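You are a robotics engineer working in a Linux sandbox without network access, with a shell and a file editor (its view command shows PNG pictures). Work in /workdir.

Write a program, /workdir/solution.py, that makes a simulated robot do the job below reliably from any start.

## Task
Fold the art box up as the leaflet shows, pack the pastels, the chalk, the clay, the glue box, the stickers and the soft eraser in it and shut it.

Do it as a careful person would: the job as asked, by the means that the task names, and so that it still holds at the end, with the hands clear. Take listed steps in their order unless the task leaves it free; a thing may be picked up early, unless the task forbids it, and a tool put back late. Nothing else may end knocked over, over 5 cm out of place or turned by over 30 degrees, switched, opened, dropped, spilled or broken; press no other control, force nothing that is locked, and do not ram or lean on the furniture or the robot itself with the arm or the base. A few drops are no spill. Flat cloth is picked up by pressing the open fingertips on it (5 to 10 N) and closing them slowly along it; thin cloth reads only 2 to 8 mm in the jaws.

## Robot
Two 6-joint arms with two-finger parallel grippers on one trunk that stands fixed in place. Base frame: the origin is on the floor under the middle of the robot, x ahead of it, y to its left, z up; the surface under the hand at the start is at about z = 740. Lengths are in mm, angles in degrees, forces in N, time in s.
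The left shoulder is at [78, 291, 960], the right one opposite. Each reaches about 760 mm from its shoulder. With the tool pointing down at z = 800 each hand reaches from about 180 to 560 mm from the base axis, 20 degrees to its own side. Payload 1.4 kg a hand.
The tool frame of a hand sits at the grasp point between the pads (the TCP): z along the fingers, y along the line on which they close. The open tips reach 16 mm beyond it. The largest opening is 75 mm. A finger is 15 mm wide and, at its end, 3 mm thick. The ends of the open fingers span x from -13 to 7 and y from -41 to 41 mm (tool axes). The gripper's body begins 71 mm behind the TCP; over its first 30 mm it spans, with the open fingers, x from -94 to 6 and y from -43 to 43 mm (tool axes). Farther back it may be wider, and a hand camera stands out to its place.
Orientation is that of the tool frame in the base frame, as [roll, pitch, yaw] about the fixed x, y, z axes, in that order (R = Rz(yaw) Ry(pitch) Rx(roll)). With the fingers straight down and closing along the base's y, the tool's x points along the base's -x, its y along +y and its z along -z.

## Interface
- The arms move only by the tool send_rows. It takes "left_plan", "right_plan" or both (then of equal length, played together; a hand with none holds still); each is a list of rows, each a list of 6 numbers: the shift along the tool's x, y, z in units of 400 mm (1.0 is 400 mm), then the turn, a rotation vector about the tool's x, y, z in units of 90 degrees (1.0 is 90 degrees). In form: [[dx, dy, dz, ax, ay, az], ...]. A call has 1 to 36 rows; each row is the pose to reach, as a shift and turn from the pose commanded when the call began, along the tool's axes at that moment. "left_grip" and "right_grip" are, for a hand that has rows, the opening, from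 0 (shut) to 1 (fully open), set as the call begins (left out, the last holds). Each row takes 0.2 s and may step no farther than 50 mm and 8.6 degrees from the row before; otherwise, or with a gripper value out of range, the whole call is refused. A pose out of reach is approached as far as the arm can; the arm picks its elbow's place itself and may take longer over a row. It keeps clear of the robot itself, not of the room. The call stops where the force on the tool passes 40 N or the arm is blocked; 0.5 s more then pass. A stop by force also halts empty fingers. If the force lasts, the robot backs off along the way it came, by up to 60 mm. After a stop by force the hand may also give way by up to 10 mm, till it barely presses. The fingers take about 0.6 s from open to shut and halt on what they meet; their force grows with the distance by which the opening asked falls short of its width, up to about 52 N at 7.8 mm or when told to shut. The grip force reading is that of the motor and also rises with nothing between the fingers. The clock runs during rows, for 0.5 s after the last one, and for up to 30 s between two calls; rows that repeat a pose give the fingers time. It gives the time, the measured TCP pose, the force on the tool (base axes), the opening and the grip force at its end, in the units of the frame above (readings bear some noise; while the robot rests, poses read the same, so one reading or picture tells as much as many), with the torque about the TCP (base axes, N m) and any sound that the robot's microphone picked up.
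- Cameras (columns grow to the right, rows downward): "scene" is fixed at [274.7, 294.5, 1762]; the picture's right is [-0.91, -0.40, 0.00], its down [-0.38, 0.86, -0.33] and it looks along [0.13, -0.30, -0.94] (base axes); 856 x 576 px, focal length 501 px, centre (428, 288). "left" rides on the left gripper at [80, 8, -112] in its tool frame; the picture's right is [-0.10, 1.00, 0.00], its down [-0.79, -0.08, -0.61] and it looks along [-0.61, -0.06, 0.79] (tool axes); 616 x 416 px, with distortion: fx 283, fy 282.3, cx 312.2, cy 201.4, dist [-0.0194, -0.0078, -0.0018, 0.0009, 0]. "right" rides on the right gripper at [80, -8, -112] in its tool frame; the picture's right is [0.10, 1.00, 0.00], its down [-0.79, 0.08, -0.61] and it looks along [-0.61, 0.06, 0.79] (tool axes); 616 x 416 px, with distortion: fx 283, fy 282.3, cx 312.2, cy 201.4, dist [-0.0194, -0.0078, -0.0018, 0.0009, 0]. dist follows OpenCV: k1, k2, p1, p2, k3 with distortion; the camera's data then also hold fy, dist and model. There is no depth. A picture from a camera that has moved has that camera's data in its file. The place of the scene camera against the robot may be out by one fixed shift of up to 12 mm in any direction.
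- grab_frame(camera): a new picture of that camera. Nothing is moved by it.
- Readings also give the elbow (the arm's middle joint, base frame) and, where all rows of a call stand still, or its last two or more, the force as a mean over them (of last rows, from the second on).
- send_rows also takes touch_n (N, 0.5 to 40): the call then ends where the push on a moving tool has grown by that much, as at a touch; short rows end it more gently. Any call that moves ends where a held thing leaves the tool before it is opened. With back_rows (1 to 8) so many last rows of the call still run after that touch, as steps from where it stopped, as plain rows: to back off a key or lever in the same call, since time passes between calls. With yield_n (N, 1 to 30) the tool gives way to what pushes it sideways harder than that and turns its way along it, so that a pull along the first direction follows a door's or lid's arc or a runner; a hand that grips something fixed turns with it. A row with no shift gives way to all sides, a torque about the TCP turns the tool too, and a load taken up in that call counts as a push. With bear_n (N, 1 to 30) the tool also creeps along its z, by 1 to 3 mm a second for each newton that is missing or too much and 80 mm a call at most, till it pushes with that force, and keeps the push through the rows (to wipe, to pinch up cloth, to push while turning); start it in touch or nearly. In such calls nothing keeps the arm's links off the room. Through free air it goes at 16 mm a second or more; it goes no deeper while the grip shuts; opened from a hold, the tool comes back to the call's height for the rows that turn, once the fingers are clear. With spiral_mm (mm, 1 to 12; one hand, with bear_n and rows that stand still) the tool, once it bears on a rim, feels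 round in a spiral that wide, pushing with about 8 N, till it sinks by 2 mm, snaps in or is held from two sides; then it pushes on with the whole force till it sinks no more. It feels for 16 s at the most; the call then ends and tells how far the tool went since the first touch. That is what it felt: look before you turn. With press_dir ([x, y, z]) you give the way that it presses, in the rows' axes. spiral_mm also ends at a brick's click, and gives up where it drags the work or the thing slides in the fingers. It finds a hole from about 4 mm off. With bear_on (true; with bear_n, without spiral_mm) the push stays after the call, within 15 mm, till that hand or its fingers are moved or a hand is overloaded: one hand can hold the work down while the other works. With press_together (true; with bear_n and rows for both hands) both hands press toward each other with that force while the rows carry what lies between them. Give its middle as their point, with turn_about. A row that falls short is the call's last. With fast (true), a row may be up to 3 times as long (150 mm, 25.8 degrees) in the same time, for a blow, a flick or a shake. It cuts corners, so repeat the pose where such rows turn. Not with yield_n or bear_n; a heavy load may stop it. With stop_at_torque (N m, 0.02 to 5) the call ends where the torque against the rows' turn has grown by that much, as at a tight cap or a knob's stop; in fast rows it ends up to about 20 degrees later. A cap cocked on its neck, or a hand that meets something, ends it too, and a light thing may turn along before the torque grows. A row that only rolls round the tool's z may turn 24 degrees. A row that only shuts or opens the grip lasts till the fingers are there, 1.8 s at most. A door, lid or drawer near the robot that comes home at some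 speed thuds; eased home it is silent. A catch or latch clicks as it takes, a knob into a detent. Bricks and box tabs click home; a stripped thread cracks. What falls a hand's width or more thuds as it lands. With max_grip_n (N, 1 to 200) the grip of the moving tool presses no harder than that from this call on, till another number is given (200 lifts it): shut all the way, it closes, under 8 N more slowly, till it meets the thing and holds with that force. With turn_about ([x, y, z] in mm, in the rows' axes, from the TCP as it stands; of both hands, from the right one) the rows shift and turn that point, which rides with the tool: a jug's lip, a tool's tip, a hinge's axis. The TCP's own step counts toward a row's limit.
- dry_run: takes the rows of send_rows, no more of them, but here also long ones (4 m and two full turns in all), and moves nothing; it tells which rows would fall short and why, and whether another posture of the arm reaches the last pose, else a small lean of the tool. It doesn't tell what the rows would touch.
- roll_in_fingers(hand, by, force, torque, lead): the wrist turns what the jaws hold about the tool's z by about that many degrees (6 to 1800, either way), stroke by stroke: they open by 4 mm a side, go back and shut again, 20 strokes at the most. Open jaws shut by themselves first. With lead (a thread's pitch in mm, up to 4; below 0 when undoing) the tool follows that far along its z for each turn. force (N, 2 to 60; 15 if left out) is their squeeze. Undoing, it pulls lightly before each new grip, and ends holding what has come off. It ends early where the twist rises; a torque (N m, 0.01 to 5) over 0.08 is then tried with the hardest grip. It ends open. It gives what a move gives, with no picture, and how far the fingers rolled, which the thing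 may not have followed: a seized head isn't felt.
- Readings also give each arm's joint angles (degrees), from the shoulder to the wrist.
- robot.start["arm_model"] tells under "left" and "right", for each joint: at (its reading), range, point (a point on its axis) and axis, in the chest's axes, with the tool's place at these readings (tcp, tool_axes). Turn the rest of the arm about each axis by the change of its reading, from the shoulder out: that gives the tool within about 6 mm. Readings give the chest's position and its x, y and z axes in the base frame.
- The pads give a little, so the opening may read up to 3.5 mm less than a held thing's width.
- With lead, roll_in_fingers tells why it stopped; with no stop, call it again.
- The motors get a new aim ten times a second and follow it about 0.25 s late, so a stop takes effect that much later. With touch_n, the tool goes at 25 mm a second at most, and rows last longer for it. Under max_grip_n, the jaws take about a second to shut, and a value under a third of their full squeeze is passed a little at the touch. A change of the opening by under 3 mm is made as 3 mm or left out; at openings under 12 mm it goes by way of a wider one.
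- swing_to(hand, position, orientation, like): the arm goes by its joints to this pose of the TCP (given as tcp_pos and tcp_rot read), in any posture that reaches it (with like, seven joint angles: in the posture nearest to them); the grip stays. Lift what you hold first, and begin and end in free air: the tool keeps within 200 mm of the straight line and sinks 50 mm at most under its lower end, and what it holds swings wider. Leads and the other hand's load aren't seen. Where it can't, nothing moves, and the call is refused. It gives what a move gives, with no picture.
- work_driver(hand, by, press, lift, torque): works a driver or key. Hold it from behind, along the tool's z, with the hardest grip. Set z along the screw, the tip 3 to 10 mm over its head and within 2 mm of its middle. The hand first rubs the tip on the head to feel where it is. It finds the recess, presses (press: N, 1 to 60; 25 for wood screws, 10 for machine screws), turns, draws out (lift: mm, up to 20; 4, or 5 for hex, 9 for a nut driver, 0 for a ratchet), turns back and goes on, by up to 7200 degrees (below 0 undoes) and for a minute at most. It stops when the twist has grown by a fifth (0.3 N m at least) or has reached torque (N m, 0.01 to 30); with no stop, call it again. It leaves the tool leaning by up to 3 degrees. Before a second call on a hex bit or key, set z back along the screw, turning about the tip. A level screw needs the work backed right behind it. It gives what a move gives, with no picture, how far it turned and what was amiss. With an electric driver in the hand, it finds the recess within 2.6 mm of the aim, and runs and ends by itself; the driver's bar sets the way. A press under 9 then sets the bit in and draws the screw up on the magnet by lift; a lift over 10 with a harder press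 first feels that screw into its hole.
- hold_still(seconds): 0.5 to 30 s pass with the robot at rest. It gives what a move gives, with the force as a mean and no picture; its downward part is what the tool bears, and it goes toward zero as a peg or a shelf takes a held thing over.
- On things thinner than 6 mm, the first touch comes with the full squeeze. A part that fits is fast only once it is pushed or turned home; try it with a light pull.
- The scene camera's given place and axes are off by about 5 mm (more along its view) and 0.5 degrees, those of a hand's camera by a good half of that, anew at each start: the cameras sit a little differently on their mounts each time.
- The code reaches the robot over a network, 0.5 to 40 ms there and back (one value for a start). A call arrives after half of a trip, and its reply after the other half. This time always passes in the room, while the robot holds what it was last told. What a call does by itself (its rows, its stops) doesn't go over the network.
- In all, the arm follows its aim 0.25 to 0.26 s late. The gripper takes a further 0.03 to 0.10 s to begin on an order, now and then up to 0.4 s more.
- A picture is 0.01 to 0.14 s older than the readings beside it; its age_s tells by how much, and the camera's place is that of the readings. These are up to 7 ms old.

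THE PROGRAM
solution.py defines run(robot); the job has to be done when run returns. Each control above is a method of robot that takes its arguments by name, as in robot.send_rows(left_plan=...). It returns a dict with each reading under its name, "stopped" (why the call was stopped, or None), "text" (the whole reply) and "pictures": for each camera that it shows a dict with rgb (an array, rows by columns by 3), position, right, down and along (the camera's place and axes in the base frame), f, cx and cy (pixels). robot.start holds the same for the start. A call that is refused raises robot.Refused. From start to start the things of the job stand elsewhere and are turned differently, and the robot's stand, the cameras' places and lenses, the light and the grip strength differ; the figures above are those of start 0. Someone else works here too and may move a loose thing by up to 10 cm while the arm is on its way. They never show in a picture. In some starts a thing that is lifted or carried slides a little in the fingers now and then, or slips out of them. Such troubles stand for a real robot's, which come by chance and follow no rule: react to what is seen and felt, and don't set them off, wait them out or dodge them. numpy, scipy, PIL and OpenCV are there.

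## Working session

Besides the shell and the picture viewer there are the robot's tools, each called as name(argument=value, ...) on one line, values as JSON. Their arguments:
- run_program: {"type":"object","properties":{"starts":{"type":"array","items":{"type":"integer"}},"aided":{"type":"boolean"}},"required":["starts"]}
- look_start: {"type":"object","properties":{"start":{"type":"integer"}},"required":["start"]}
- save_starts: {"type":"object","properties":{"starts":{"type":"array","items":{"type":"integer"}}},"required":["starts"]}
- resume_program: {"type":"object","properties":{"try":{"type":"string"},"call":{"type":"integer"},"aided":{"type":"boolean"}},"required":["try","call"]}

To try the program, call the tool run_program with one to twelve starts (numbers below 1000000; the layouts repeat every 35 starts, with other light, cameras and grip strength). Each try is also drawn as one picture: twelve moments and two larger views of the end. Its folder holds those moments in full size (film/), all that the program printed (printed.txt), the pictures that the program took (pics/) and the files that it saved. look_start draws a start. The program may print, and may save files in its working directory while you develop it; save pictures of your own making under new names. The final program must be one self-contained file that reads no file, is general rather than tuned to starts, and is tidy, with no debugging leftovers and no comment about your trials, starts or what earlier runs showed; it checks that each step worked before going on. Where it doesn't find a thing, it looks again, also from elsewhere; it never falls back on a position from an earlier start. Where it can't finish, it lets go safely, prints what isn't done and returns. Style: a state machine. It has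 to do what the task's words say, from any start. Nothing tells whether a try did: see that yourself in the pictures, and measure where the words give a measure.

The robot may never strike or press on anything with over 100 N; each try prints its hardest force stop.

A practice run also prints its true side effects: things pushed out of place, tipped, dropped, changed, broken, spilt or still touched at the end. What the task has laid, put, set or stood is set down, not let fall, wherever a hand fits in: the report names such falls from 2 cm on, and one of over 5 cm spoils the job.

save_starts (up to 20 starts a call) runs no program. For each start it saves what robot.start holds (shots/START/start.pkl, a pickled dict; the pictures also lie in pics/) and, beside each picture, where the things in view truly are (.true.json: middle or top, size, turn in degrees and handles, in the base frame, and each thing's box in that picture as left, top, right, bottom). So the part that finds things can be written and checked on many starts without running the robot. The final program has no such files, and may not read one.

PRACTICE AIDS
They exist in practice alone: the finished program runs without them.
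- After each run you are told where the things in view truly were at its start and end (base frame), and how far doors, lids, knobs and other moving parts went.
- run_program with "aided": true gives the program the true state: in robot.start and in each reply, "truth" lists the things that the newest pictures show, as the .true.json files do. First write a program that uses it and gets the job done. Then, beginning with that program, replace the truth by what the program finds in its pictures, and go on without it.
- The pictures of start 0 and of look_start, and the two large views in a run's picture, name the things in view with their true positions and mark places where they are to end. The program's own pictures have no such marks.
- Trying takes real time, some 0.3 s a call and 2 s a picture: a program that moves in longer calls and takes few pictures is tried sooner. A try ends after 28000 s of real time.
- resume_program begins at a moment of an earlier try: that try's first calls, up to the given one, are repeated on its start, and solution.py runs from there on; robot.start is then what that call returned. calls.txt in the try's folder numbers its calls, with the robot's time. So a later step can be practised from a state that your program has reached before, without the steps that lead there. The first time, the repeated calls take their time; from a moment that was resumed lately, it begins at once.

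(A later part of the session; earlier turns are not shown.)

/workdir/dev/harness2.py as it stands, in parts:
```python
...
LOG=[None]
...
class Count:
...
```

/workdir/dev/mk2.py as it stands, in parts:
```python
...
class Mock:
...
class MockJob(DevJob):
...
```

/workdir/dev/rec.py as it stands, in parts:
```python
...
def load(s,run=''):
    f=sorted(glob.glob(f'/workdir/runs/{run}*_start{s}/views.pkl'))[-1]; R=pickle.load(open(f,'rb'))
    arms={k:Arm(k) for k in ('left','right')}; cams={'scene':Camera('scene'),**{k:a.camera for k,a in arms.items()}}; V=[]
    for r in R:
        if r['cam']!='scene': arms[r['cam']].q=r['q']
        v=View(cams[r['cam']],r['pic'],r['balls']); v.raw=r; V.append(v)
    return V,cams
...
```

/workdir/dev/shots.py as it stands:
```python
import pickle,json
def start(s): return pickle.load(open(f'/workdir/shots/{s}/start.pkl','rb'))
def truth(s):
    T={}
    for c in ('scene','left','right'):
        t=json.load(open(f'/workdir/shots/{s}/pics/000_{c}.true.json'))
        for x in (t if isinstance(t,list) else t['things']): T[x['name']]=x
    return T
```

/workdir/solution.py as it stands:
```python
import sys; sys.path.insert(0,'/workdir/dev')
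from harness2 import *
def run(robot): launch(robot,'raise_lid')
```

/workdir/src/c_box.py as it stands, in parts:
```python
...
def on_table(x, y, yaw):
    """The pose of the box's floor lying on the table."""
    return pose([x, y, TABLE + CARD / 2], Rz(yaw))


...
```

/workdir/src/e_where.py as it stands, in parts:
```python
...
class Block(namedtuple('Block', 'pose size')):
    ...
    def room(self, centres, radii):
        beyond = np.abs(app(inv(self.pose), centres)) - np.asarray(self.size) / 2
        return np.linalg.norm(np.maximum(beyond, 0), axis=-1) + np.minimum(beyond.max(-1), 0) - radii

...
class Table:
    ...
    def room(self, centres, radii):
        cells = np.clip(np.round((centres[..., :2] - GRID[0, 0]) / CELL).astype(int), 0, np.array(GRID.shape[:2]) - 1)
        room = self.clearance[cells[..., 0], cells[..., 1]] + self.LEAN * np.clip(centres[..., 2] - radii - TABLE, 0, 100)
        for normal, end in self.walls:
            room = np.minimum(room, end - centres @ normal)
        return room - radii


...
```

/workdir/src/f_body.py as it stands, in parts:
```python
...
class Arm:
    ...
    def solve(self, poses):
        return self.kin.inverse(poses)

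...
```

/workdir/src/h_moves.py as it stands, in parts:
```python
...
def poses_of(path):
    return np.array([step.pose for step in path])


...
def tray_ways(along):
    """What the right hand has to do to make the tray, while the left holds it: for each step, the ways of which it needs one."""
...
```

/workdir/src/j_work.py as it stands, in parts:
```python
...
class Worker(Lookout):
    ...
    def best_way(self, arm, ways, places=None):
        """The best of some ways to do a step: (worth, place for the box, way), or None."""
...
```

```bash
cd /workdir; cat src/f_body.py src/c_box.py src/b_arm.py
```

```text
# ---------------------------------------------------------------- moving the arms

class Trouble(Exception):
    """A step cannot be done as things stand."""


class FellShort(Trouble):
    """The robot could not follow a row."""


class Step(namedtuple('Step', 'pose force point', defaults=((0, 0, 0), TIP))):
    """A pose of the tool, and the force with which a point of the tool is to push there."""

    def moved(self, T):
        return Step(T @ self.pose, T[:3, :3] @ np.asarray(self.force, float), self.point)


def steps(path, T=np.eye(4)):
    """A pose, a step or a list of them as a list of steps, moved by T."""
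    path = path if isinstance(path, list) else [path]
    return [(step if isinstance(step, Step) else Step(step)).moved(T) for step in path]


class Arm:
    """An arm's readings, and its kinematics both as read (plain) and as calibrated (kin)."""

    def __init__(self, side, mirror=1):
        self.side, self.mirror = side, mirror
        self.plain, self.kin = Kinematics(side), Kinematics(side, 0 * ARM_DOUBT)
        self.name = side if mirror == 1 else {'left': 'right', 'right': 'left'}[side]
        self.camera = Camera(self.name, self)
        self.command = self.goal = None
        self.adrift = True  # whether the commanded pose is known only roughly
        self.load = None  # the pose in the tool frame and the size of what it carries

    def read(self, reply):
        self.q = np.array(reply[self.name + '_joint angles'], float)[JOINTS]
        turn = Rotation.from_euler('xyz', reply[self.name + '_tcp_rot'], degrees=True).as_matrix()
        self.reported = self.reflect(pose(reply[self.name + '_tcp_pos'], turn))
        self.force = np.multiply(reply[self.name + '_wrist_force'], [1, self.mirror, 1])
        self.opening = reply[self.name + '_grip_width']
        if self.command is None:
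            self.command = self.goal = self.reported

    def reflect(self, T):
        """Turns a pose as the robot has it into the one that the program has, or back."""
        return T * np.outer([1, self.mirror, 1, 1], [1, self.mirror, 1, 1])

    @property
    def pose(self):
        """Where the tool really is."""
        return self.kin.forward(self.q) @ inv(self.plain.forward(self.q)) @ self.reported

    def solve(self, poses):
        return self.kin.inverse(poses)

    def command_for(self, step):
        """The pose to command: beyond the step's by as much as the soft joints give under its force."""
        q, slack = self.solve(step.pose)
        if slack < -2:
            raise Trouble(f'a pose is out of reach of the {self.name} arm')
        T, points, axes = self.kin.chain(q)
        torques = np.cross(axes, (app(T, step.point) - points) / 1000) @ np.asarray(step.force, float)
        return self.plain.forward(q + np.degrees(torques / STIFFNESS) + torques * FLEX)


class Body:
    """Both arms, and what they have to keep clear of.

    With mirror = -1 the program sees the robot and the room with left and right swapped.
    """

    def __init__(self, robot):
        self.robot, self.reply = robot, robot.start
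        self.reset(1)

    def reset(self, mirror):
        self.left, self.right, self.scene = Arm('left', mirror), Arm('right', mirror), Camera('scene')
        self.mirror, self.box, self.blocks, self.heard = mirror, None, {}, ''
        self.note(self.reply)

    def note(self, reply):
        self.reply = {name: value for name, value in reply.items() if name != 'pictures'}
        for arm in (self.left, self.right):
            arm.read(reply)
        self.heard += ' '.join(line for line in reply.get('text', '').split('\n') if line.startswith('heard'))
        return reply

    def other(self, arm):
        return self.right if arm is self.left else self.left

    def see(self, camera):
        balls = [arm.kin.balls(arm.q, arm.opening) for arm in (self.left, self.right)]
        picture = self.robot.grab_frame(camera=camera.name)['pictures'][camera.name]
        return View(camera, picture if self.mirror == 1 else reflected(picture), [np.concatenate(part) for part in zip(*balls)])

    def anchor(self, arm):
        """Commands a pose outright, so that rows count from a known one. The hand must be in free air."""
        T = arm.reflect(arm.command)
        turn = Rotation.from_matrix(T[:3, :3]).as_euler('xyz', degrees=True)
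        self.note(self.robot.swing_to(hand=arm.name, position=T[:3, 3].tolist(), orientation=turn.tolist()))
        arm.adrift = False

    def room(self, arm, q, opening, box=None, other=None, touching=(), skip=()):
        """The least room round the arm in each posture.

        The fingers may meet the panels in touching, and with the floor the table; what is in skip does not count at all.
        """
        centres, radii = arm.kin.balls(q, opening)
        hand = slice(FINGER_BALLS, len(radii) - 12)
        own = np.linalg.norm(centres[..., hand, None, :] - centres[..., None, -3:, :], axis=-1) - radii[hand, None] - radii[-3:] - 5
        centres, radii = centres[..., :-1, :], radii[:-1]
        if arm.load is not None:
            T = arm.kin.forward(q) @ arm.load.pose
            length, width, height = arm.load.size
            spots = np.array([(x * (length - height) / 2, y * (width - height) / 2, 0)
                              for x in (-1, -0.33, 0.33, 1) for y in (-1, 1)])
            held = spots @ np.swapaxes(T[..., :3, :3], -1, -2) + T[..., None, :3, 3]
            centres, radii = np.concatenate([centres, held], -2), np.r_[radii, np.full(len(spots), height * 0.6)]
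        partner = self.other(arm)
        others, other_radii = partner.kin.balls(partner.q if other is None else other, partner.opening)
        squares = (centres ** 2).sum(-1)[..., None] + (others ** 2).sum(-1) - 2 * centres @ others.T
        room = (np.sqrt(np.maximum(squares, 0)) - other_radii).min(-1) - radii - 8
        room = np.minimum(room, Block(pose(TRUNK.mean(0)), TRUNK[1] - TRUNK[0]).room(centres, radii + 5))
        for name, block in self.blocks.items():
            if name not in skip:
                room = np.minimum(room, block.room(centres, radii))
        if (box or self.box) is not None:
            room = np.minimum(room, (box or self.box).room(centres, radii, skip, touching))
        height = (centres[..., 2] - radii - TABLE)[..., FINGER_BALLS * ('floor' in touching):]
        return np.min([room.min(-1), height.min(-1), own.min((-1, -2))], 0)

    def margin(self, arm, poses, opening, box=None, other=None, touching=PANELS, skip=()):
        """For each pose the least of the joints' slack and the room round the arm; below 0 it will not do."""
        q, margin = arm.solve(np.asarray(poses))
        reached = margin > 0
        if reached.any():
            room = self.room(arm, q[reached], np.broadcast_to(opening, margin.shape)[reached], box, other, touching, skip)
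            margin[reached] = np.minimum(margin[reached], room)
        return margin

    def route(self, arm, goal, opening, skip=0):
        """Postures that lead to the goal through free air, and by how much they keep clear; skip rules out the likeliest."""
        first = arm.plain.inverse(arm.command)[0]
        last, slack = arm.solve(goal)
        if slack < -2:
            raise Trouble(f'a pose is out of reach of the {arm.name} arm')
        levers = np.array([8, 8, 6, 4, 3.5, 2.5])  # about how many mm the hand moves for a degree of each joint
        ends = self.room(arm, np.array([first, last]), opening)
        random = np.random.default_rng(skip)

        def raised(q, height, back=0):
            lifted, slack = arm.solve(up(arm.kin.forward(q) @ pose([0, 0, -back]), height))
            return lifted if slack > 0 else q

        best = None
        for attempt in range(skip, 120):
            if attempt < 3:
                stops = [first, raised(first, 55 * attempt), raised(last, 55 * attempt), last]
            else:
                middle = (first + last) / 2 + random.normal([-8, -10, 0, 0, 0, 0], [18, 14, 18, 20, 20, 20])
                stops = [first, raised(first, *random.uniform(0, 80, 2)), np.clip(middle, *(LIMITS + [5, -5]).T),
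                         raised(last, *random.uniform(0, 80, 2)), last]
            way = np.vstack([np.linspace(a, b, int(np.linalg.norm((a - b) * levers) / 25) + 2)[1:]
                             for a, b in zip(stops, stops[1:]) if b is last or np.abs(a - b).max() > 0.01])
            wanted = np.minimum(ends[0] + 0.1 * np.linalg.norm((way - first) * levers, axis=1),
                                ends[1] + 0.1 * np.linalg.norm((way - last) * levers, axis=1))
            spare = (self.room(arm, way, opening) - np.minimum(wanted - 3, 20)).min()
            if best is None or spare > best[1]:
                best = way, spare
            if spare >= 0:
                break
        return best

    def travel(self, arm, goal, opening=None):
        """Goes to a pose through free air."""
        for skip in (0, 2, 3):
            way, spare = self.route(arm, goal, max(arm.opening, opening or 0), skip)
            if spare < -22:
                raise Trouble(f'there is no free way for the {arm.name} arm')
            arm.goal, commands = goal, list(arm.plain.forward(way[(len(way) - 1) % 2::2]))
            try:
                self.play({arm: commands}, {} if opening is None else {arm: opening}, stride=49, turn=8.4)
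            except FellShort:
                continue
            if arm.adrift or (gap(arm.command, arm.reported) > [20, 8]).any():
                self.anchor(arm)
            return
        raise Trouble(f'the {arm.name} arm does not get where it should')

    def go(self, paths, openings=(), **options):
        """Moves one arm or both along straight lines through their steps."""
        paths = {arm: steps(path) for arm, path in paths.items()}
        commands = {arm: [arm.command_for(step) for step in path] for arm, path in paths.items()}
        for arm, path in paths.items():
            arm.goal = path[-1].pose
        self.play(commands, dict(openings), **options)

    def grip(self, arm, opening, wait=3, **options):
        self.play({arm: [arm.command]}, {arm: opening}, wait=wait, **options)

    def play(self, commands, openings, stride=25, turn=8, wait=0, **options):
        """Sends the commanded poses as rows; wait rows more repeat the last."""
        rows = {arm: [arm.command] for arm in commands}
        for k in range(max(map(len, commands.values()))):
            legs = {arm: (rows[arm][-1], path[min(k, len(path) - 1)]) for arm, path in commands.items()}
            count = max(1, math.ceil(max((gap(*leg) / [stride, turn]).max() for leg in legs.values())))
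            for arm, leg in legs.items():
                rows[arm] += [blend(*leg, (i + 1) / count) for i in range(count)]
        rows = {arm: path + path[-1:] * wait for arm, path in rows.items()}
        for begin in range(0, len(rows[next(iter(rows))]) - 1, 36):
            call = dict(options)
            for arm, path in rows.items():
                shifts = [arm.reflect(inv(path[begin]) @ row) for row in path[begin + 1:begin + 37]]
                call[arm.name + '_plan'] = [np.r_[T[:3, 3] / 400, logr(T[:3, :3]) / (np.pi / 2)].tolist() for T in shifts]
                if arm in openings:
                    call[arm.name + '_grip'] = float(np.clip(openings[arm] / 75, 0, 1))
            reply = self.note(self.robot.send_rows(**call))
            failed = reply['stopped'] or 'out of reach' in reply['text']
            for arm, path in rows.items():
                arm.command, arm.adrift = (arm.reported, True) if failed else (path[:begin + 37][-1], arm.adrift)
            if failed:
                raise Trouble(f"an arm was {reply['stopped']}") if reply['stopped'] else FellShort('a move fell short')


# ---------------------------------------------------------------- the box

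TABLE, CARD = 740.0, 2.8
Panel = namedtuple('Panel', 'parent hinge heading outline')


def strip(length, width, end_width=None):
    end_width = end_width or width
    return np.array([(0, -width / 2), (length, -end_width / 2), (length, end_width / 2), (0, width / 2)])


def flipped(outline):
    return outline[::-1] * [1, -1]


EAR = np.array([(0, -23.2), (59.9, -23.2), (59.9, 14.5), (39.9, 24.5), (0, 24.5)])
WING = np.array([(0, -75.5), (12.9, -71.8), (27.9, -56.4), (44.6, -26.8), (44.6, 57.8), (0, 75.3)])

# The box's frame lies in the middle of its floor, x across the box and y toward the lid. A panel's frame lies in
# the middle of its crease, u away from the crease, v along it and n toward the inside. Hinge and heading place the
# crease on the parent. The near side is the one toward the robot.
PANELS = {
    'floor': Panel(None, (0, 0), 0, rectangle(203, 173.2)),
    'far': Panel('floor', (101.5, 0), 0, strip(52.8, 166.4)),
    'near': Panel('floor', (-101.5, 0), 180, strip(52.8, 166.4)),
    'far_front_ear': Panel('far', (26.4, -83.2), -90, EAR),
    'far_back_ear': Panel('far', (26.4, 83.2), 90, flipped(EAR)),
    'near_front_ear': Panel('near', (26.4, 83.2), 90, flipped(EAR)),
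    'near_back_ear': Panel('near', (26.4, -83.2), -90, EAR),
    'front': Panel('floor', (0, -86.6), -90, strip(53.1, 203)),
    'top': Panel('front', (53.1, 0), 0, strip(6.8, 198)),
    'inner': Panel('top', (6.8, 0), 0, strip(50.1, 197.2, 191.4)),
    'back': Panel('floor', (0, 86.6), 90, strip(53.1, 203)),
    'lid': Panel('back', (53.1, 0), 0, strip(163.1, 194.2)),
    'flap': Panel('lid', (163.1, 0), 0, strip(45, 184.4, 160.6)),
    'far_wing': Panel('lid', (81.5, -97.1), -90, WING),
    'near_wing': Panel('lid', (81.5, 97.1), 90, flipped(WING)),
}


class Box:
    """Where the box's floor is and how far each crease is folded."""

    def __init__(self, floor, angles=()):
        self.floor = floor
        self.angles = {**dict.fromkeys(list(PANELS)[1:], 0.0), **dict(angles)}
        self.frames = {'floor': floor}

    def but(self, floor=None, **angles):
        return Box(self.floor if floor is None else floor, {**self.angles, **angles})

    def __getitem__(self, name):
        """The pose of a panel."""
        if name not in self.frames:
            panel = PANELS[name]
            self.frames[name] = self[panel.parent] @ pose([*panel.hinge, 0], Rz(panel.heading) @ Ry(-self.angles[name]))
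        return self.frames[name]

    def corners(self, name):
        outline = PANELS[name].outline
        return app(self[name], np.c_[outline, np.zeros(len(outline))])

    def room(self, centres, radii, skip=(), touching=()):
        """The distance of each ball from the nearest panel, up to 40 mm; the panels in touching leave the fingers out."""
        room = np.full(centres.shape[:-1], 40.0)
        radii = np.broadcast_to(radii, room.shape)
        for name, panel in PANELS.items():
            if name not in skip:
                local = app(inv(self[name]), centres)
                low, high = panel.outline.min(0), panel.outline.max(0)
                near = np.linalg.norm(local - np.clip(local, [*low, 0], [*high, 0]), axis=-1) - radii < 40
                near[..., :FINGER_BALLS] &= name not in touching
                local = local[near]
                distance = np.hypot(np.maximum(outside(panel.outline, local), 0), local[:, 2])
                room[near] = np.minimum(room[near], distance - radii[near] - CARD / 2)
        return room


def on_table(x, y, yaw):
    """The pose of the box's floor lying on the table."""
    return pose([x, y, TABLE + CARD / 2], Rz(yaw))


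def pinch(u, v, slant, camera):
    """A grip in a panel's frame: the fingertips at (u, v), the hand leaning from u toward v by slant.

    The hand's camera is on the side of v with camera = 1 and on the other with -1.
    """
    c, s = cos(slant), sin(slant)
    return tip_at([u, v, 0], aim([-c, -s, 0], [-s * camera, c * camera, 0]))


# ---------------------------------------------------------------- the arms

JOINTS = [0, 1, 3, 4, 5, 6]  # where the six joints stand among the seven readings
LIMITS = np.array([[-148, 173], [-88, 118], [2, 175], [-88, 88], [2, 178], [-118, 118.0]])
STIFFNESS = np.array([80, 80, 80, 10, 10, 10.0])  # N m per radian
FLEX = np.array([0.06, 0.06, 0.06, 0.6, 0.6, 0.6])  # degrees per N m that the readings do not show
HOME, LEAN = np.array([10, 25, 90, 65, 90, 10.0]), -0.7
SHOULDER, UPPER_ARM, FOREARM, WRIST_LINK, FOREARM_BEND = 20.0, 264.0, 252.2, 74.1, 13.76
WRIST = np.array([-44.1, 0, -166.2])  # the wrist's centre in the tool frame
TIP = np.array([0, 0, 14.0])  # the fingertips in the tool frame
TRUNK = np.array([[-110, -455, 825.0], [155, 455, 890.0]])  # the slab that carries both arms
FINGER_BALLS = 28


def tip_at(point, R, offset=TIP):
    """The tool pose that puts a point of the tool at a point in the room."""
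    return pose(np.asarray(point, float) - R @ np.asarray(offset, float), R)


def sag(q):
    """By how much the arm's weight bends each joint beyond its reading."""
    _, q2, q3, q4, q5, _ = np.moveaxis(q, -1, 0)
    wrist = sin(q2 + q3 + q4) * (1.02 + 0.45 * sin(q5))
    elbow = wrist + 4.94 * sin(q2 + q3 - FOREARM_BEND)
    torques = 0 * q2, elbow + 8.41 * sin(q2), elbow, wrist, -0.45 * cos(q2 + q3 + q4) * cos(q5), 0 * q2
    return np.stack(torques, -1) * FLEX


class Kinematics:
    """One arm in closed form. Every method also takes stacks of postures or poses.

    Without errors it is the arm as its readings have it. The errors are six offsets of the joints, how far the tool
    then lies from its reading in the posture HOME, and how the whole arm leans about x and y.
    """

    def __init__(self, side, errors=None):
        self.side, self.sign, self.errors = side, 1 if side == 'right' else -1, errors
        self.base, self.stand = np.array([60, -300.0 * self.sign, 960]), np.eye(4)
        if errors is not None:
            read, bent = Kinematics(side).forward(HOME)[:3, 3], self.forward(HOME)[:3, 3]
            self.stand = pose(read + errors[6:9], Rx(errors[9]) @ Ry(errors[10] + LEAN)) @ pose(-bent)

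    def bend(self, q):
        """What the joints' true angles have over their readings."""
        return 0 if self.errors is None else self.errors[:6] + sag(q) - sag(HOME)

    def chain(self, q):
        """The tool's pose, a point on each joint's axis and the axes."""
        q1, q2, q3, q4, q5, q6 = np.moveaxis((q + self.bend(q))[..., None], -2, 0)
        upward = np.zeros_like(q1) + [0, 0, 1.0]
        out = cos(q1) * [1, 0, 0] + self.sign * sin(q1) * [0, 1, 0]
        across = np.cross(upward, out)

        def way(pitch):
            return out * sin(pitch) + upward * cos(pitch)

        shoulder = self.base + SHOULDER * out
        elbow = shoulder + UPPER_ARM * way(q2)
        forearm = elbow + FOREARM * way(q2 + q3 - FOREARM_BEND)
        link, swivel = way(q2 + q3 + q4), way(q2 + q3 + q4 + 90)
        wrist = forearm + WRIST_LINK * link
        z = link * sin(q5) + self.sign * across * cos(q5)
        x = swivel * cos(q6) + self.sign * np.cross(z, swivel) * sin(q6)
        T = np.zeros(z.shape[:-1] + (4, 4))
        T[..., :3, :3] = np.stack([x, np.cross(z, x), z], -1)
        T[..., :3, 3] = wrist - T[..., :3, :3] @ WRIST
        T[..., 3, 3] = 1
        points = np.stack([self.base + 0 * out, shoulder, elbow, forearm, wrist, wrist], -2)
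        axes = np.stack([self.sign * upward, across, across, across, self.sign * swivel, self.sign * z], -2)
        return self.stand @ T, app(self.stand, points), axes @ self.stand[:3, :3].T

    def forward(self, q):
        return self.chain(q)[0]

    def inverse(self, T):
        """The joint angles for a tool pose and their least distance from a limit; below 0 it is out of reach."""
        T = inv(self.stand) @ T
        wx, wy, wz = np.moveaxis(T[..., :3, :3] @ WRIST + T[..., :3, 3] - self.base, -1, 0)
        bearing = np.arctan2(wy, wx)
        c, s = np.cos(bearing), np.sin(bearing)
        (x0, x1, x2), (z0, z1, z2) = [(c * T[..., 0, k] + s * T[..., 1, k], c * T[..., 1, k] - s * T[..., 0, k],
                                       T[..., 2, k]) for k in (0, 2)]
        pitch = np.arctan2(z0, z2) % (2 * np.pi)
        cp, sp = np.cos(pitch), np.sin(pitch)
        reach, height = np.hypot(wx, wy) - SHOULDER - WRIST_LINK * sp, wz - WRIST_LINK * cp
        span = np.hypot(reach, height)
        bend = np.arccos(np.clip((span ** 2 - UPPER_ARM ** 2 - FOREARM ** 2) / (2 * UPPER_ARM * FOREARM), -1, 1))
        q2 = np.arctan2(reach, height) - np.arctan2(FOREARM * np.sin(bend), UPPER_ARM + FOREARM * np.cos(bend))
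        q3 = bend + math.radians(FOREARM_BEND)
        q5 = np.arccos(np.clip(self.sign * z1, -1, 1))
        q6 = np.arctan2(self.sign * (x1 * (z2 * cp + z0 * sp) - z1 * (x0 * sp + x2 * cp)), x0 * cp - x2 * sp)
        q = np.degrees(np.stack([self.sign * bearing, q2, q3, pitch - q2 - q3, q5, q6], -1))
        q = q - self.bend(q)
        slack = np.minimum(q - LIMITS[:, 0], LIMITS[:, 1] - q).min(-1)
        return q, np.minimum(slack, (UPPER_ARM + FOREARM - 4 - span) / 2)

    def hand(self, opening):
        """Balls (x, y, z, radius) that fill the hand, in the tool frame; the fingers come first."""
        layers = ((10, (-5, 3), 3), (0, (-13, 1), 4.5), (-15, (-24, -12, 0), 6.5),
                  (-32, (-36, -19, -3), 10), (-50, (-50, -29, -8), 14), (-61, (-80,), 11))
        balls = [(x, side * (opening / 2 + r), z, r) for side in (-1, 1) for z, xs, r in layers for x in xs]
        balls += [(x, y, -84, 20) for x in (-76, -44, -12) for y in (-26, 0, 26)]
        balls += [(-44, 0, z, 36) for z in (-125, -160, -185)]
        balls += [(x, -self.sign * y, z, r) for x, y, z, r in ((80, 8, -112, 19), (45, 5, -118, 9), (15, 2, -124, 9))]
        return np.array(balls, float)

    def balls(self, q, opening):
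        """The centres of the balls that fill the hand and the arm, and their radii; the last one is the shoulder."""
        T, points, axes = self.chain(q)
        hand = self.hand(0)
        spread = np.multiply.outer(opening, (np.arange(len(hand)) < FINGER_BALLS)[:, None] * np.sign(hand[:, :3]) * [0, 0.5, 0])
        _, _, elbow, forearm, wrist, _ = np.moveaxis(points, -2, 0)
        shoulder, back = points[..., 1, :], -self.sign * axes[..., 4, :]
        over = unit(np.cross(forearm - elbow, axes[..., 2, :]))
        links = [(forearm + (elbow - forearm) * part + over * rise, r) for part, rise, r in
                 ((0, 0, 42), (0.2, 12, 36), (0.4, 24, 36), (0.6, 36, 38), (0.8, 48, 42), (1, 20, 55))]
        links += [(wrist + back * 55, 38), (forearm + back * 45, 34)]
        links += [(elbow + (shoulder - elbow) * part, 46) for part in (0.3, 0.55, 0.8)] + [(points[..., 0, :], 62)]
        centres = (hand[:, :3] + spread) @ np.swapaxes(T[..., :3, :3], -1, -2) + T[..., None, :3, 3]
        centres = np.concatenate([centres, np.stack([p for p, _ in links], -2)], -2)
        return centres, np.r_[hand[:, 3], [r for _, r in links]]
```

```bash
cd /workdir; cat dev/harness2.py dev/mk2.py dev/fake.py dev/all.py dev/mock.py dev/show.py dev/lib.py; cat src/a_math.py
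```

```text
"""development only: truth-based look, checkpoints, snapshots"""
from lib import *
import re,glob,os,json,traceback
CAL25={'left':[0.24,0.26,0.29,-0.64,1.06,-2.56],'right':[0.29,-0.18,0.8,-1.46,0.75,2.89]}
LOG=[None]
def log(*a):
    if LOG[0] is None: LOG[0]=open('log.txt','w')
    print(*a,file=LOG[0],flush=True)
NAME={'art box':'floor','art box left side':'near','art box right side':'far','art box left front ear':'near_front_ear','art box right front ear':'far_front_ear',
'art box left back ear':'near_back_ear','art box right back ear':'far_back_ear','art box front wall':'front','art box wall top':'top','art box inner wall':'inner','art box back wall':'back',
'art box lid':'lid','art box lid flap':'flap','art box left lid wing':'near_wing','art box right lid wing':'far_wing'}
SHORT={n:''.join(w[0] for w in n.split('_')) if '_' in n else n for n in PANELS}
class Count:
    def __init__(s,r,n): s.r=r; s.n=n; s.last=n; s.start=r.start; s.Refused=r.Refused
    def __getattr__(s,k):
        f=getattr(s.r,k)
        def g(**a):
            o=f(**a); s.n+=1
            if k!='grab_frame': s.last=s.n
            return o
        return g
def floor_from(T,prev):
    b=T.get('art box')
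    if not b: return prev
    B=on_table(*b['centre'][:2],b['yaw']); P=[((0,0),b['centre'][:2])]
    if b['tilt']>2: return None
    for n,t in T.items():
        k=NAME.get(n)
        if k in('near','far','front','back'): P.append((PANELS[k].hinge,t['pivot'][:2]))
        if k=='lid' and 'art box back wall' in T: P.append(((0,86.6+53.1*cos(T['art box back wall']['now'])),t['pivot'][:2]))
        if k=='flap' and 'art box back wall' in T and 'art box lid' in T:
            a=T['art box back wall']['now']; P.append(((0,86.6+53.1*cos(a)+163.1*cos(a+T['art box lid']['now'])),t['pivot'][:2]))
    if len(P)<3: return B
    a=np.array([complex(*p[0]) for p in P]); c=np.array([complex(*p[1]) for p in P]); z=np.sum((c-c.mean())*np.conj(a-a.mean())); z/=abs(z); o=c.mean()-z*a.mean()
    return on_table(o.real,o.imag,np.degrees(np.angle(z)))
def mirror_truth(T,m):
    if m==1 or not T: return T or []
    out=[]
    for t in T:
        t=dict(t); t['name']=t['name'].replace('left','@').replace('right','left').replace('@','right')
        for k in ('centre','pivot'):
            if k in t: t[k]=[t[k][0],-t[k][1],t[k][2]]
        if 'yaw' in t: t['yaw']=wrap(180-t['yaw'])
        out.append(t)
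    return out
class Dev:
    log=staticmethod(log); mock=False
    def note(s,r):
        super().note(r); s.t=r['time_s']
        extra=[l for l in r.get('text','').split('\n') if l and not re.match(r'(left|right)_[a-z_ ]+: |chest|time_s|head pan|(left|right) joints allow',l)]
        if extra: log('   >>',extra)
        return r
    def go(s,paths,openings=(),**k):
        for a,p in paths.items():
            m=s.margin(a,[x.pose for x in steps(p)],dict(openings).get(a,a.opening),skip=PANELS).min()
            if m<3: log('  CLOSE',a.side,round(m),app(inv(s.box.floor)@steps(p)[-1].pose,TIP))
        return super().go(paths,openings,**k)
    def play(s,commands,*a,**k):
        super().play(commands,*a,**k)
        for arm in commands:
            g=gap(arm.command,arm.reported)
            if not s.mock and g[0]>15 and not s.touching(arm): log('  OFF',arm.side,g,'call',s.robot.n,arm.q,arm.plain.inverse(arm.command)[0])
    def touching(s,arm): return gap(arm.goal,arm.pose)[0]<12
    def route(s,a,*k):
        r=super().route(a,*k)
        if r[1]<0: log('  route',a.side,round(r[1]))
        return r
    def snap(s,tag,views=None,note=''):
        if s.mock: return
        views=views or [s.see(c) for c in (s.scene,s.left.camera,s.right.camera)]
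        seen={t['name']:t for v in views for t in v.raw['truth']}; ims=[]
        for v in views:
            im=np.ascontiguousarray(v.raw['pic']['rgb'][:,:,::-1]); px=visible_edges(s.box,v).pixels if note else np.zeros((0,2))
            if not v.camera.arm:
                p=app(s.box.floor,[0,50,30]); u=v.project(p); k=v.focal[0]/np.linalg.norm(p-v.pose[:3,3])*1.0
                im=cv2.warpAffine(im,np.array([[1/k,0,308-u[0]/k],[0,1/k,208-u[1]/k]]),(616,416),flags=cv2.INTER_CUBIC); px=(px-u)/k+[308,208]
            for p in px: cv2.circle(im,tuple((p*16).astype(int)),14,(0,0,255),-1,cv2.LINE_AA,4)
            ims.append(im)
        im=np.hstack(ims); cv2.putText(im,f'{s.n} {tag}',(5,25),0,.8,(0,0,255),2); cv2.imwrite(f'snap_{s.n:02d}.png',im)
        ang={NAME[n]:t['now'] for n,t in seen.items() if 'now' in t and n in NAME}; b=seen.get('art box'); Bt=floor_from(seen,None)
        if note: pickle.dump(dict(raw=[v.raw for v in views],before=s.before,box=s.box,cal={c.name:(c.mount,c.wood,c.arm and c.arm.kin.errors) for c in (s.scene,s.left.camera,s.right.camera)}),open(f'snap_{s.n:02d}.pkl','wb'))
        e='' if Bt is None else untwist(inv(s.shift@Bt)@s.box.floor)[[0,1,5]]
        log('SNAP',s.n,tag,note,s.box.floor[:2,3].round(),round(yaw_of(s.box.floor)),'err',e,'tilt',b and b['tilt'],' '.join(f"{SHORT[n]}={v:.0f}"+(f"/{ang[n]:.0f}" if n in ang and abs(ang[n]-v)>2.5 else '' if n in ang else '?') for n,v in s.box.angles.items() if n in tag.split() or abs(ang.get(n,v)-v)>2.5)); s.n+=1
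    def look(s,*a,**k):
        if s.mock: return 1
        s.before=(s.box,a,k); r=super().look(*a,**k); s.snap(' '.join(k) or 'look',s.views,f'{r:.2f}'); return r
    def inspect(s,arm,*a,**k):
        if s.mock: return s.travel(arm,s.vantage(arm,k,[]),75)
        return super().inspect(arm,*a,**k)
    def hover(s,arm,T,o):
        if s.mock: s.see=lambda c:None
        return super().hover(arm,T,o)
    def find_again(s,name,views,*a):
        if s.mock: return
        super().find_again(name,views,*a); t={t['name']:t for v in views for t in v.raw['truth']}.get(name); b=s.blocks[name]
        pickle.dump(dict(raw=[v.raw for v in views],poses=[v.pose for v in views],wood=[v.camera.wood for v in views],name=name,a=a),open(f'thing_{s.robot.n:03d}.pkl','wb'))
        if t: log('  found',name,b.pose[:3,3],'err',b.pose[:3,3]-app(s.shift,t['centre']),round(wrap(yaw_of(b.pose)-t['yaw'],90 if name=='stickers' else 180)),b.size,'tilt',t.get('tilt'))
    def rep(s,tag,a,off=TIP):
        T=a.pose; B=s.box.floor; log(f'  {tag}: {a.side[0]} tip',app(inv(B)@T,off),'err',B[:3,:3].T@(app(T,off)-app(a.goal,off)),np.degrees(B[:3,:3].T@logr(T[:3,:3]@a.goal[:3,:3].T)),'F',B[:3,:3].T@a.force,'w',a.opening)
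    def see(s,cam):
        balls=[a.kin.balls(a.q,a.opening) for a in (s.left,s.right)]; balls=[np.concatenate(p) for p in zip(*balls)]
        g=s.robot.grab_frame(camera=cam.name); p=g['pictures'][cam.name]; p=p if s.mirror==1 else reflected(p); v=View(cam,p,balls)
        v.raw=dict(cam=cam.arm.side if cam.arm else 'scene',pic=p,balls=balls,q=v.q,truth=mirror_truth(g.get('truth'),s.mirror),mirror=s.mirror,arms={a.side:(a.q,a.reported,a.command,a.opening) for a in (s.left,s.right)}); return v
    def record(s,views): pickle.dump([v.raw for v in views],open('views.pkl','wb'))
    def survey(s):
        r=super().survey()
        if r!='survey':
            import shots; n=int(os.getcwd().split('start')[-1]); T={t['name']:t for t in mirror_truth(list(shots.truth(n%35).values()),s.mirror)}; b=T['art box']; s.shift=s.box.floor@inv(floor_from(T,None))
            log('blank',s.box.floor[:2,3],round(yaw_of(s.box.floor),1),'err',s.box.floor[:2,3]-b['centre'][:2],round(wrap(yaw_of(s.box.floor)-b['yaw']),1),'offsets',s.left.kin.errors,s.right.kin.errors)
            log('things',[(k[:4],(*(s.blocks[k].pose[:2,3]-T[k]['centre'][:2]).round().astype(int).tolist(),round(wrap(yaw_of(s.blocks[k].pose)-T[k]['yaw'],90 if k=='stickers' else 180)),s.blocks[k].size[2]) if k in s.blocks and k in T else k in s.blocks) for k in THINGS])
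            log('table',s.table.pose[:2,3],round(yaw_of(s.table.pose),1),s.table.walls)
        return r
class DevJob(Dev,Job): pass
def launch(robot,stop=None,cls=DevJob):
    t=robot.start.get('time_s',0); ck=None; mock=type(robot).__name__=='Mock'
    if t>0:
        best=min(glob.glob('/workdir/runs/*/k2_*.pkl'),key=lambda f:(round(abs(float(f.split('_')[-1][:-4])-t),1),-os.path.getmtime(f)))
        ck=pickle.load(open(best,'rb')); log('resume',best,t)
    if ck is None:
        j=cls(Count(robot,0)); j.T={}; state=j.first
    else:
        j=cls.__new__(cls); j.__dict__.update(ck['d']); j.robot=Count(robot,ck['n']); state=ck['state']
    j.n=0; j.mock=mock; robot_job[0]=j
    try:
        same=0
        while state and state!=stop:
            t0=time.process_time(); was=state; state=getattr(j,state)(); same=(same+1)*(was==state)
            if same>(9 if state=='pack' else 5): raise Trouble('loop')
            if not mock: pickle.dump(dict(d={k:v for k,v in j.__dict__.items() if k not in('robot','views','see')},n=j.robot.last,state=state),open(f'k2_{state}_{j.t:.2f}.pkl','wb'))
            log(f'== {state} at call {j.robot.last}, {j.t:.0f} s, cpu {time.process_time()-t0:.1f}')
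    except Exception:
        log(''.join(traceback.format_exc().splitlines(True)[3:]))
        if mock: raise
robot_job=[None]
"""mk2.py stop [from] [run]: offline reach check from a checkpoint, then write the dev stub"""
import sys,os,glob,pickle,traceback
from harness2 import *
import shots
class Mock:
    Refused=Exception
    def __init__(s): s.start={}; s.t=0; s.w={}
    def swing_to(s,**k): return dict(stopped=None,text='',time_s=s.t)
    def send_rows(s,**k):
        r=dict(stopped=None,text='heard: click')
        for n in ('left','right'):
            if n+'_grip' in k: s.w[n]=max(k[n+'_grip']*75,2 if k.get('max_grip_n')!=GRIP_FORCE else 0)
        s.t+=.2*len(k.get('left_plan') or k['right_plan'])+.5; r['time_s']=s.t; return r
class MockJob(DevJob):
    def note(s,r):
        if 'left_tcp_pos' in r: return super().note(r)
        for a in (s.left,s.right): a.q=a.kin.inverse(a.goal)[0]; a.reported=a.plain.forward(a.q); a.opening=s.robot.r.w.get(a.name,a.opening)
        s.t=r['time_s']; s.heard+='click'; return r
    def plan_move(s,*a):
        r=super().plan_move(*a); s.width=r and r[1].width; return r
    def grip(s,arm,o,*a,**k):
        super().grip(arm,o,*a,**k)
        if k.get('max_grip_n')==GRIP_FORCE: arm.opening=s.robot.r.w[arm.name]=s.width
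        elif o==0 and k: arm.opening=s.robot.r.w[arm.name]=9
def brief(f='log.txt'): return ''.join(l for l in open(f) if not l.startswith('  ') or any(k in l for k in ('CLOSE','route')))
if __name__=='__main__':
    stop=sys.argv[1] if len(sys.argv)>1 and sys.argv[1]!='-' else None
    open('/workdir/solution.py','w').write(f"import sys; sys.path.insert(0,'/workdir/dev')\nfrom harness2 import *\ndef run(robot): launch(robot,{stop!r})\n")
    if len(sys.argv)>2:
        m=Mock(); os.makedirs('/tmp/mock',exist_ok=True); os.chdir('/tmp/mock')
        f=max(glob.glob(f'/workdir/runs/{sys.argv[3] if len(sys.argv)>3 else ""}*/k2_{sys.argv[2]}_*.pkl'),key=os.path.getmtime); ck=pickle.load(open(f,'rb')); os.utime(f)
        print('resume',f.split('/')[3],'call',ck['n']); m.start['time_s']=m.t=ck['d']['t']
        try: launch(m,stop,MockJob); print(brief(),'mock ok')
        except Exception: print(open('log.txt').read()[-1500:])
"""a survey checkpoint for every layout from its start pictures and the truth -> /tmp/fake/S.pkl"""
from mk2 import *
os.makedirs('/tmp/fake',exist_ok=True)
FE=Table.front_edge
for n in map(int,sys.argv[1:]):
    m=Mock(); m.start=shots.start(n); T=shots.truth(n); j=MockJob.__new__(MockJob); j.mock=True; Body.__init__(j,m)
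    if cos(T['art box']['yaw'])<0: j.reset(-1)
    T={t['name']:t for t in mirror_truth(list(T.values()),j.mirror)}; box=Box(floor_from(T,None))
    balls=[np.concatenate(p) for p in zip(*[a.kin.balls(a.q,a.opening) for a in (j.left,j.right)])]
    V=[View(c,m.start['pictures'][c.name] if j.mirror==1 else reflected(m.start['pictures'][c.name]),balls) for c in (j.scene,j.left.camera,j.right.camera)]
    for v in V:
        if v.camera.arm: v.pose=v.pose@swivel(box,v,8)[0]
        refine(box,[v],{},(20,14,9,6,4,2),np.repeat([8,3] if v.camera.arm else [8,.5],3),outline=True)
        f,c=support(box,[v]); v.good=not v.camera.arm or f>max(25,.6*c)
    for k in THINGS:
        if k in T: j.blocks[k]=Block(pose([*T[k]['centre'][:2],740+THINGS[k].size[2]/2],Rz(T[k]['yaw'])),THINGS[k].size)
    if n not in (4,7):
        def fe(votes,blank):
            near=(np.linalg.norm(GRID-blank.floor[:2,3],axis=-1)<520)&(votes!=0)
            sc={e:votes[near][GRID[near][:,0]>e].sum()-votes[near][GRID[near][:,0]<=e].sum() for e in (205,255,305,355)}
            return pose([max(sc,key=sc.get),0,740])
        Table.front_edge=staticmethod(fe)
    else: Table.front_edge=staticmethod(FE)
    j.box=box; j.table=Table([v for v in V if v.good],box,list(j.blocks.values())); j.blocks['table']=j.table
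    for a in (j.left,j.right): a.command=a.goal=pose([330,-300*a.kin.sign,960],FRONT_GRIP); a.q=a.kin.inverse(a.goal)[0]; a.reported=a.plain.forward(a.q); a.adrift=False
    print(n,[k for k in THINGS if k not in T],box.floor[:2,3].round(),round(yaw_of(box.floor)),j.table.pose[:2,3].round(),round(yaw_of(j.table.pose)),[(w[:2].round(1).tolist(),round(e)) for w,e in j.table.walls])
    pickle.dump({k:v for k,v in j.__dict__.items() if k!='robot'},open(f'/tmp/fake/{n}.pkl','wb'))
"""all.py stop [starts]: mock runs from the fake surveys"""
from mk2 import *
import harness2,multiprocessing,io
def one(n):
    harness2.LOG[0]=io.StringIO(); j=MockJob.__new__(MockJob); j.__dict__.update(pickle.load(open(f'/tmp/fake/{n}.pkl','rb'))); j.robot=Count(Mock(),0); state='plan_work'; t=time.process_time()
    try:
        k=0
        while state and state!=sys.argv[1] and k<45: k+=1; log(f'[{state}]'); state=getattr(j,state)()
    except Trouble as e: log('FAIL',e)
    except Exception: log(traceback.format_exc()[-700:])
    L=[l.strip() for l in harness2.LOG[0].getvalue().split('\n') if l and (not l.startswith('  ') or 'CLOSE' in l and int(l.split()[2])<0 or 'route' in l and int(l.split()[2])<-8)]
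    return f'{n} ({time.process_time()-t:.0f}s) '+' '.join(l for l,m in zip(L,L[1:]+['[']) if not(l[0]=='[' and m[0]=='['))
with multiprocessing.Pool(2) as p:
    for r in p.imap(one,[int(a) for a in sys.argv[2:]] or range(35)): print(r,flush=True)
from base import *
import sys,json,importlib,os
class Mock:
    class Refused(Exception): pass
    def __init__(s,n):
        s.start=pickle.load(open(f'/workdir/shots/{n}/start.pkl','rb')); s.truth=json.load(open(f'/workdir/shots/{n}/pics/000_scene.true.json'))['things']
        s.start['truth']=s.truth; s.r=dict(s.start); s.r['text']=''
        s.T={h:pose(s.start[h+'_tcp_pos'],rpy(s.start[h+'_tcp_rot'])) for h in('left','right')}; s.K={h:Kin(s.start,h) for h in s.T}
    def rep(s):
        for h,T in s.T.items():
            q,m=s.K[h].ik(T); s.r[h+'_tcp_pos']=T[:3,3]; s.r[h+'_tcp_rot']=torpy(T[:3,:3]); s.r[h+'_joint angles']=np.insert(q,2,0)
        return dict(s.r)
    def swing_to(s,hand,position,orientation,like=None): s.T[hand]=pose(position,rpy(orientation)); return s.rep()
    def send_rows(s,**k):
        for h in s.T:
            if h+'_plan' in k:
                for r in k[h+'_plan']:
                    G=s.T[h]@pose(np.array(r[:3])*400,rotv(np.array(r[3:])*np.pi/2)); q,m=s.K[h].ik(G)
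                    if m<0: print('row out of reach',h,q)
                if h+'_grip' in k: s.r[h+'_grip_width']=k[h+'_grip']*75
                s.T[h]=G; s.r['time_s']+=len(k[h+'_plan'])*.2
        return s.rep()
    def hold_still(s,seconds): return s.rep()
    def grab_frame(s,camera): return dict(pictures=s.start['pictures'],truth=s.truth)
if __name__=='__main__':
    os.makedirs('/tmp/mock',exist_ok=True); os.chdir('/tmp/mock')
    try: importlib.import_module(sys.argv[1]).run(Mock(int(sys.argv[2]) if len(sys.argv)>2 else 25)); print('mock ok')
    except Exception as e:
        import traceback; print(''.join(traceback.format_exc().splitlines(True)[3:7])); print(open('log.txt').read()[-300:])
    open('/workdir/solution.py','w').write(f"import sys; sys.path.insert(0,'/workdir/dev')\nfrom {sys.argv[1]} import run\n")
import sys,glob,cv2,numpy as np,os
d=sorted(glob.glob('/workdir/runs/*'),key=lambda p:int(os.path.basename(p).split('_')[0]))[-1]
a=sys.argv[1:]
if a and not a[0].isdigit(): d=glob.glob('/workdir/runs/'+a[0][1:]+'*')[0]; a=a[1:]
f=sorted(glob.glob(d+'/snap_*.png'))
if a: f=[f[int(i)] for i in a]
ims=[cv2.imread(x) for x in f]
if ims:
    w=max(i.shape[1] for i in ims); per=max(1,1900//w); ims=[np.pad(i,((0,0),(0,w-i.shape[1]),(0,0))) for i in ims]
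    while len(ims)%per: ims.append(ims[0]*0)
    m=np.vstack([np.hstack(ims[i:i+per]) for i in range(0,len(ims),per)]); s=min(1,1500/m.shape[1],1600/m.shape[0])
    cv2.imwrite('/tmp/a.png',cv2.resize(m,None,fx=s,fy=s,interpolation=cv2.INTER_AREA))
if not a: print(open(d+'/log.txt').read())
"""development: all source parts in one namespace"""
import glob as _g, pickle, time
for _f in sorted(_g.glob('/workdir/src/*.py')): exec(compile(open(_f).read(),_f,'exec'))
np.set_printoptions(precision=1,suppress=True,linewidth=200)
"""Folds the art box from its flat blank, packs six things in it and shuts it.

Lengths are in mm, angles in degrees and forces in N. A pose is a 4 x 4 matrix.
"""
import copy
import functools
import itertools
import math
from collections import namedtuple

import cv2
import numpy as np
from scipy import ndimage, optimize
from scipy.spatial.transform import Rotation

# ---------------------------------------------------------------- geometry

DOWN = np.array([0.0, 0.0, -1.0])


def sin(angle):
    return np.sin(np.radians(angle))


def cos(angle):
    return np.cos(np.radians(angle))


def unit(v):
    v = np.asarray(v, float)
    return v / np.linalg.norm(v, axis=-1, keepdims=True)


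def rotv(v):
    """The rotation matrix of a rotation vector in radians."""
    return cv2.Rodrigues(np.asarray(v, float))[0]


def logr(R):
    return Rotation.from_matrix(R).as_rotvec()


def Rx(angle):
    return rotv([math.radians(angle), 0, 0])


def Ry(angle):
    return rotv([0, math.radians(angle), 0])


def Rz(angle):
    return rotv([0, 0, math.radians(angle)])


def pose(p=(0, 0, 0), R=np.eye(3)):
    T = np.eye(4)
    T[:3, :3], T[:3, 3] = R, p
    return T


def inv(T):
    return pose(-T[:3, :3].T @ T[:3, 3], T[:3, :3].T)


def app(T, points):
    return np.asarray(points, float) @ T[:3, :3].T + T[:3, 3]


def up(T, height):
    return pose([0, 0, height]) @ T


def about(point, R):
    """The motion that turns by R about a point."""
    return pose(point, R) @ pose(-np.asarray(point, float))


def aim(z, x):
    """The orientation with this z axis and its x axis as near as can be to x."""
    z = unit(z)
    x = unit(np.asarray(x, float) - z * np.dot(x, z))
    return np.c_[x, np.cross(z, x), z]


def blend(A, B, part):
    return pose(A[:3, 3] + part * (B[:3, 3] - A[:3, 3]), A[:3, :3] @ rotv(part * logr(A[:3, :3].T @ B[:3, :3])))


def gap(A, B):
    """The distance and the angle between two poses."""
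    trace = np.trace(A[:3, :3].T @ B[:3, :3])
    return np.array([np.linalg.norm(A[:3, 3] - B[:3, 3]), math.degrees(math.acos(np.clip((trace - 1) / 2, -1, 1)))])


def yaw_of(T):
    return math.degrees(math.atan2(T[1, 0], T[0, 0]))


def wrap(angle, period=360):
    return (angle + period / 2) % period - period / 2


def outside(outline, points):
    """How far each point lies outside a convex outline; below 0 inside it."""
    sides = np.roll(outline, -1, 0) - outline
    rel = points[..., None, :2] - outline
    turns = sides[:, 0] * rel[..., 1] - sides[:, 1] * rel[..., 0]
    inside = (turns >= 0).all(-1) | (turns <= 0).all(-1)
    along = np.clip((rel * sides).sum(-1) / (sides * sides).sum(1), 0, 1)
    nearest = np.linalg.norm(rel - along[..., None] * sides, axis=-1).min(-1)
    return np.where(inside, -nearest, nearest)


def rectangle(length, width):
    return np.array([(-1, -1), (1, -1), (1, 1), (-1, 1)]) * [length / 2, width / 2]
```

```bash
cd /workdir; cat > dev/q4.py <<'E'
from mk2 import *
import harness2,io
n=int(sys.argv[1]); harness2.LOG[0]=sys.stdout
j=MockJob.__new__(MockJob); j.__dict__.update(pickle.load(open(f'/tmp/fake/{n}.pkl','rb'))); j.robot=Count(Mock(),0)
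place=on_table(*map(float,sys.argv[2:5]))
j.blocks={'table':j.table}
for i,ways in enumerate(tray_ways(0)):
    t=time.time(); r=j.best_way(j.right,ways,[(0,place)]); print(i,len(ways),r and round(r[0]),round(time.time()-t,2))
    if not r:
        for way in ways:
            q,sl=j.right.solve(place@poses_of(way.path)); o,so=j.left.solve(place@np.array(way.partner))
            if sl.min()<2: print('   slack',sl.min().round()); continue
            a=[j.room(j.right,qq,w,b.but(place@b.floor),oo,PANELS) for b,qq,w,oo in zip(way.states,q,way.openings,o)]
            b=[j.room(j.left,oo,20,None,qq,PANELS,PANELS) for qq,oo in zip(q,o)]
            print('   ',np.round(a),np.min(b).round(),so.min().round())
E
cd dev; timeout 100 python3 q4.py 1 415 -76 -20
```

```text
0 1 None 0.03
    [40. 39. 40. 40. 40. 27. 13. 13.  9. 14. 23. 40. 37. 26. 20. 15. 10.  7.  5.  4.  4.  4.  7. 10. 15. 20. 25. 40.] 1.0 42.0
1 1 None 0.02
    [40. 25. 22. 20. 16. 16. 12.  9.  8.  8.  7.  8.  9. 12. 16. 16. 17. 37.] 2.0 42.0
2 1 12 0.05
3 1 12 0.04
4 12 -32 0.06
5 12 9 0.09
6 12 -32 0.11
7 12 9 0.1
```

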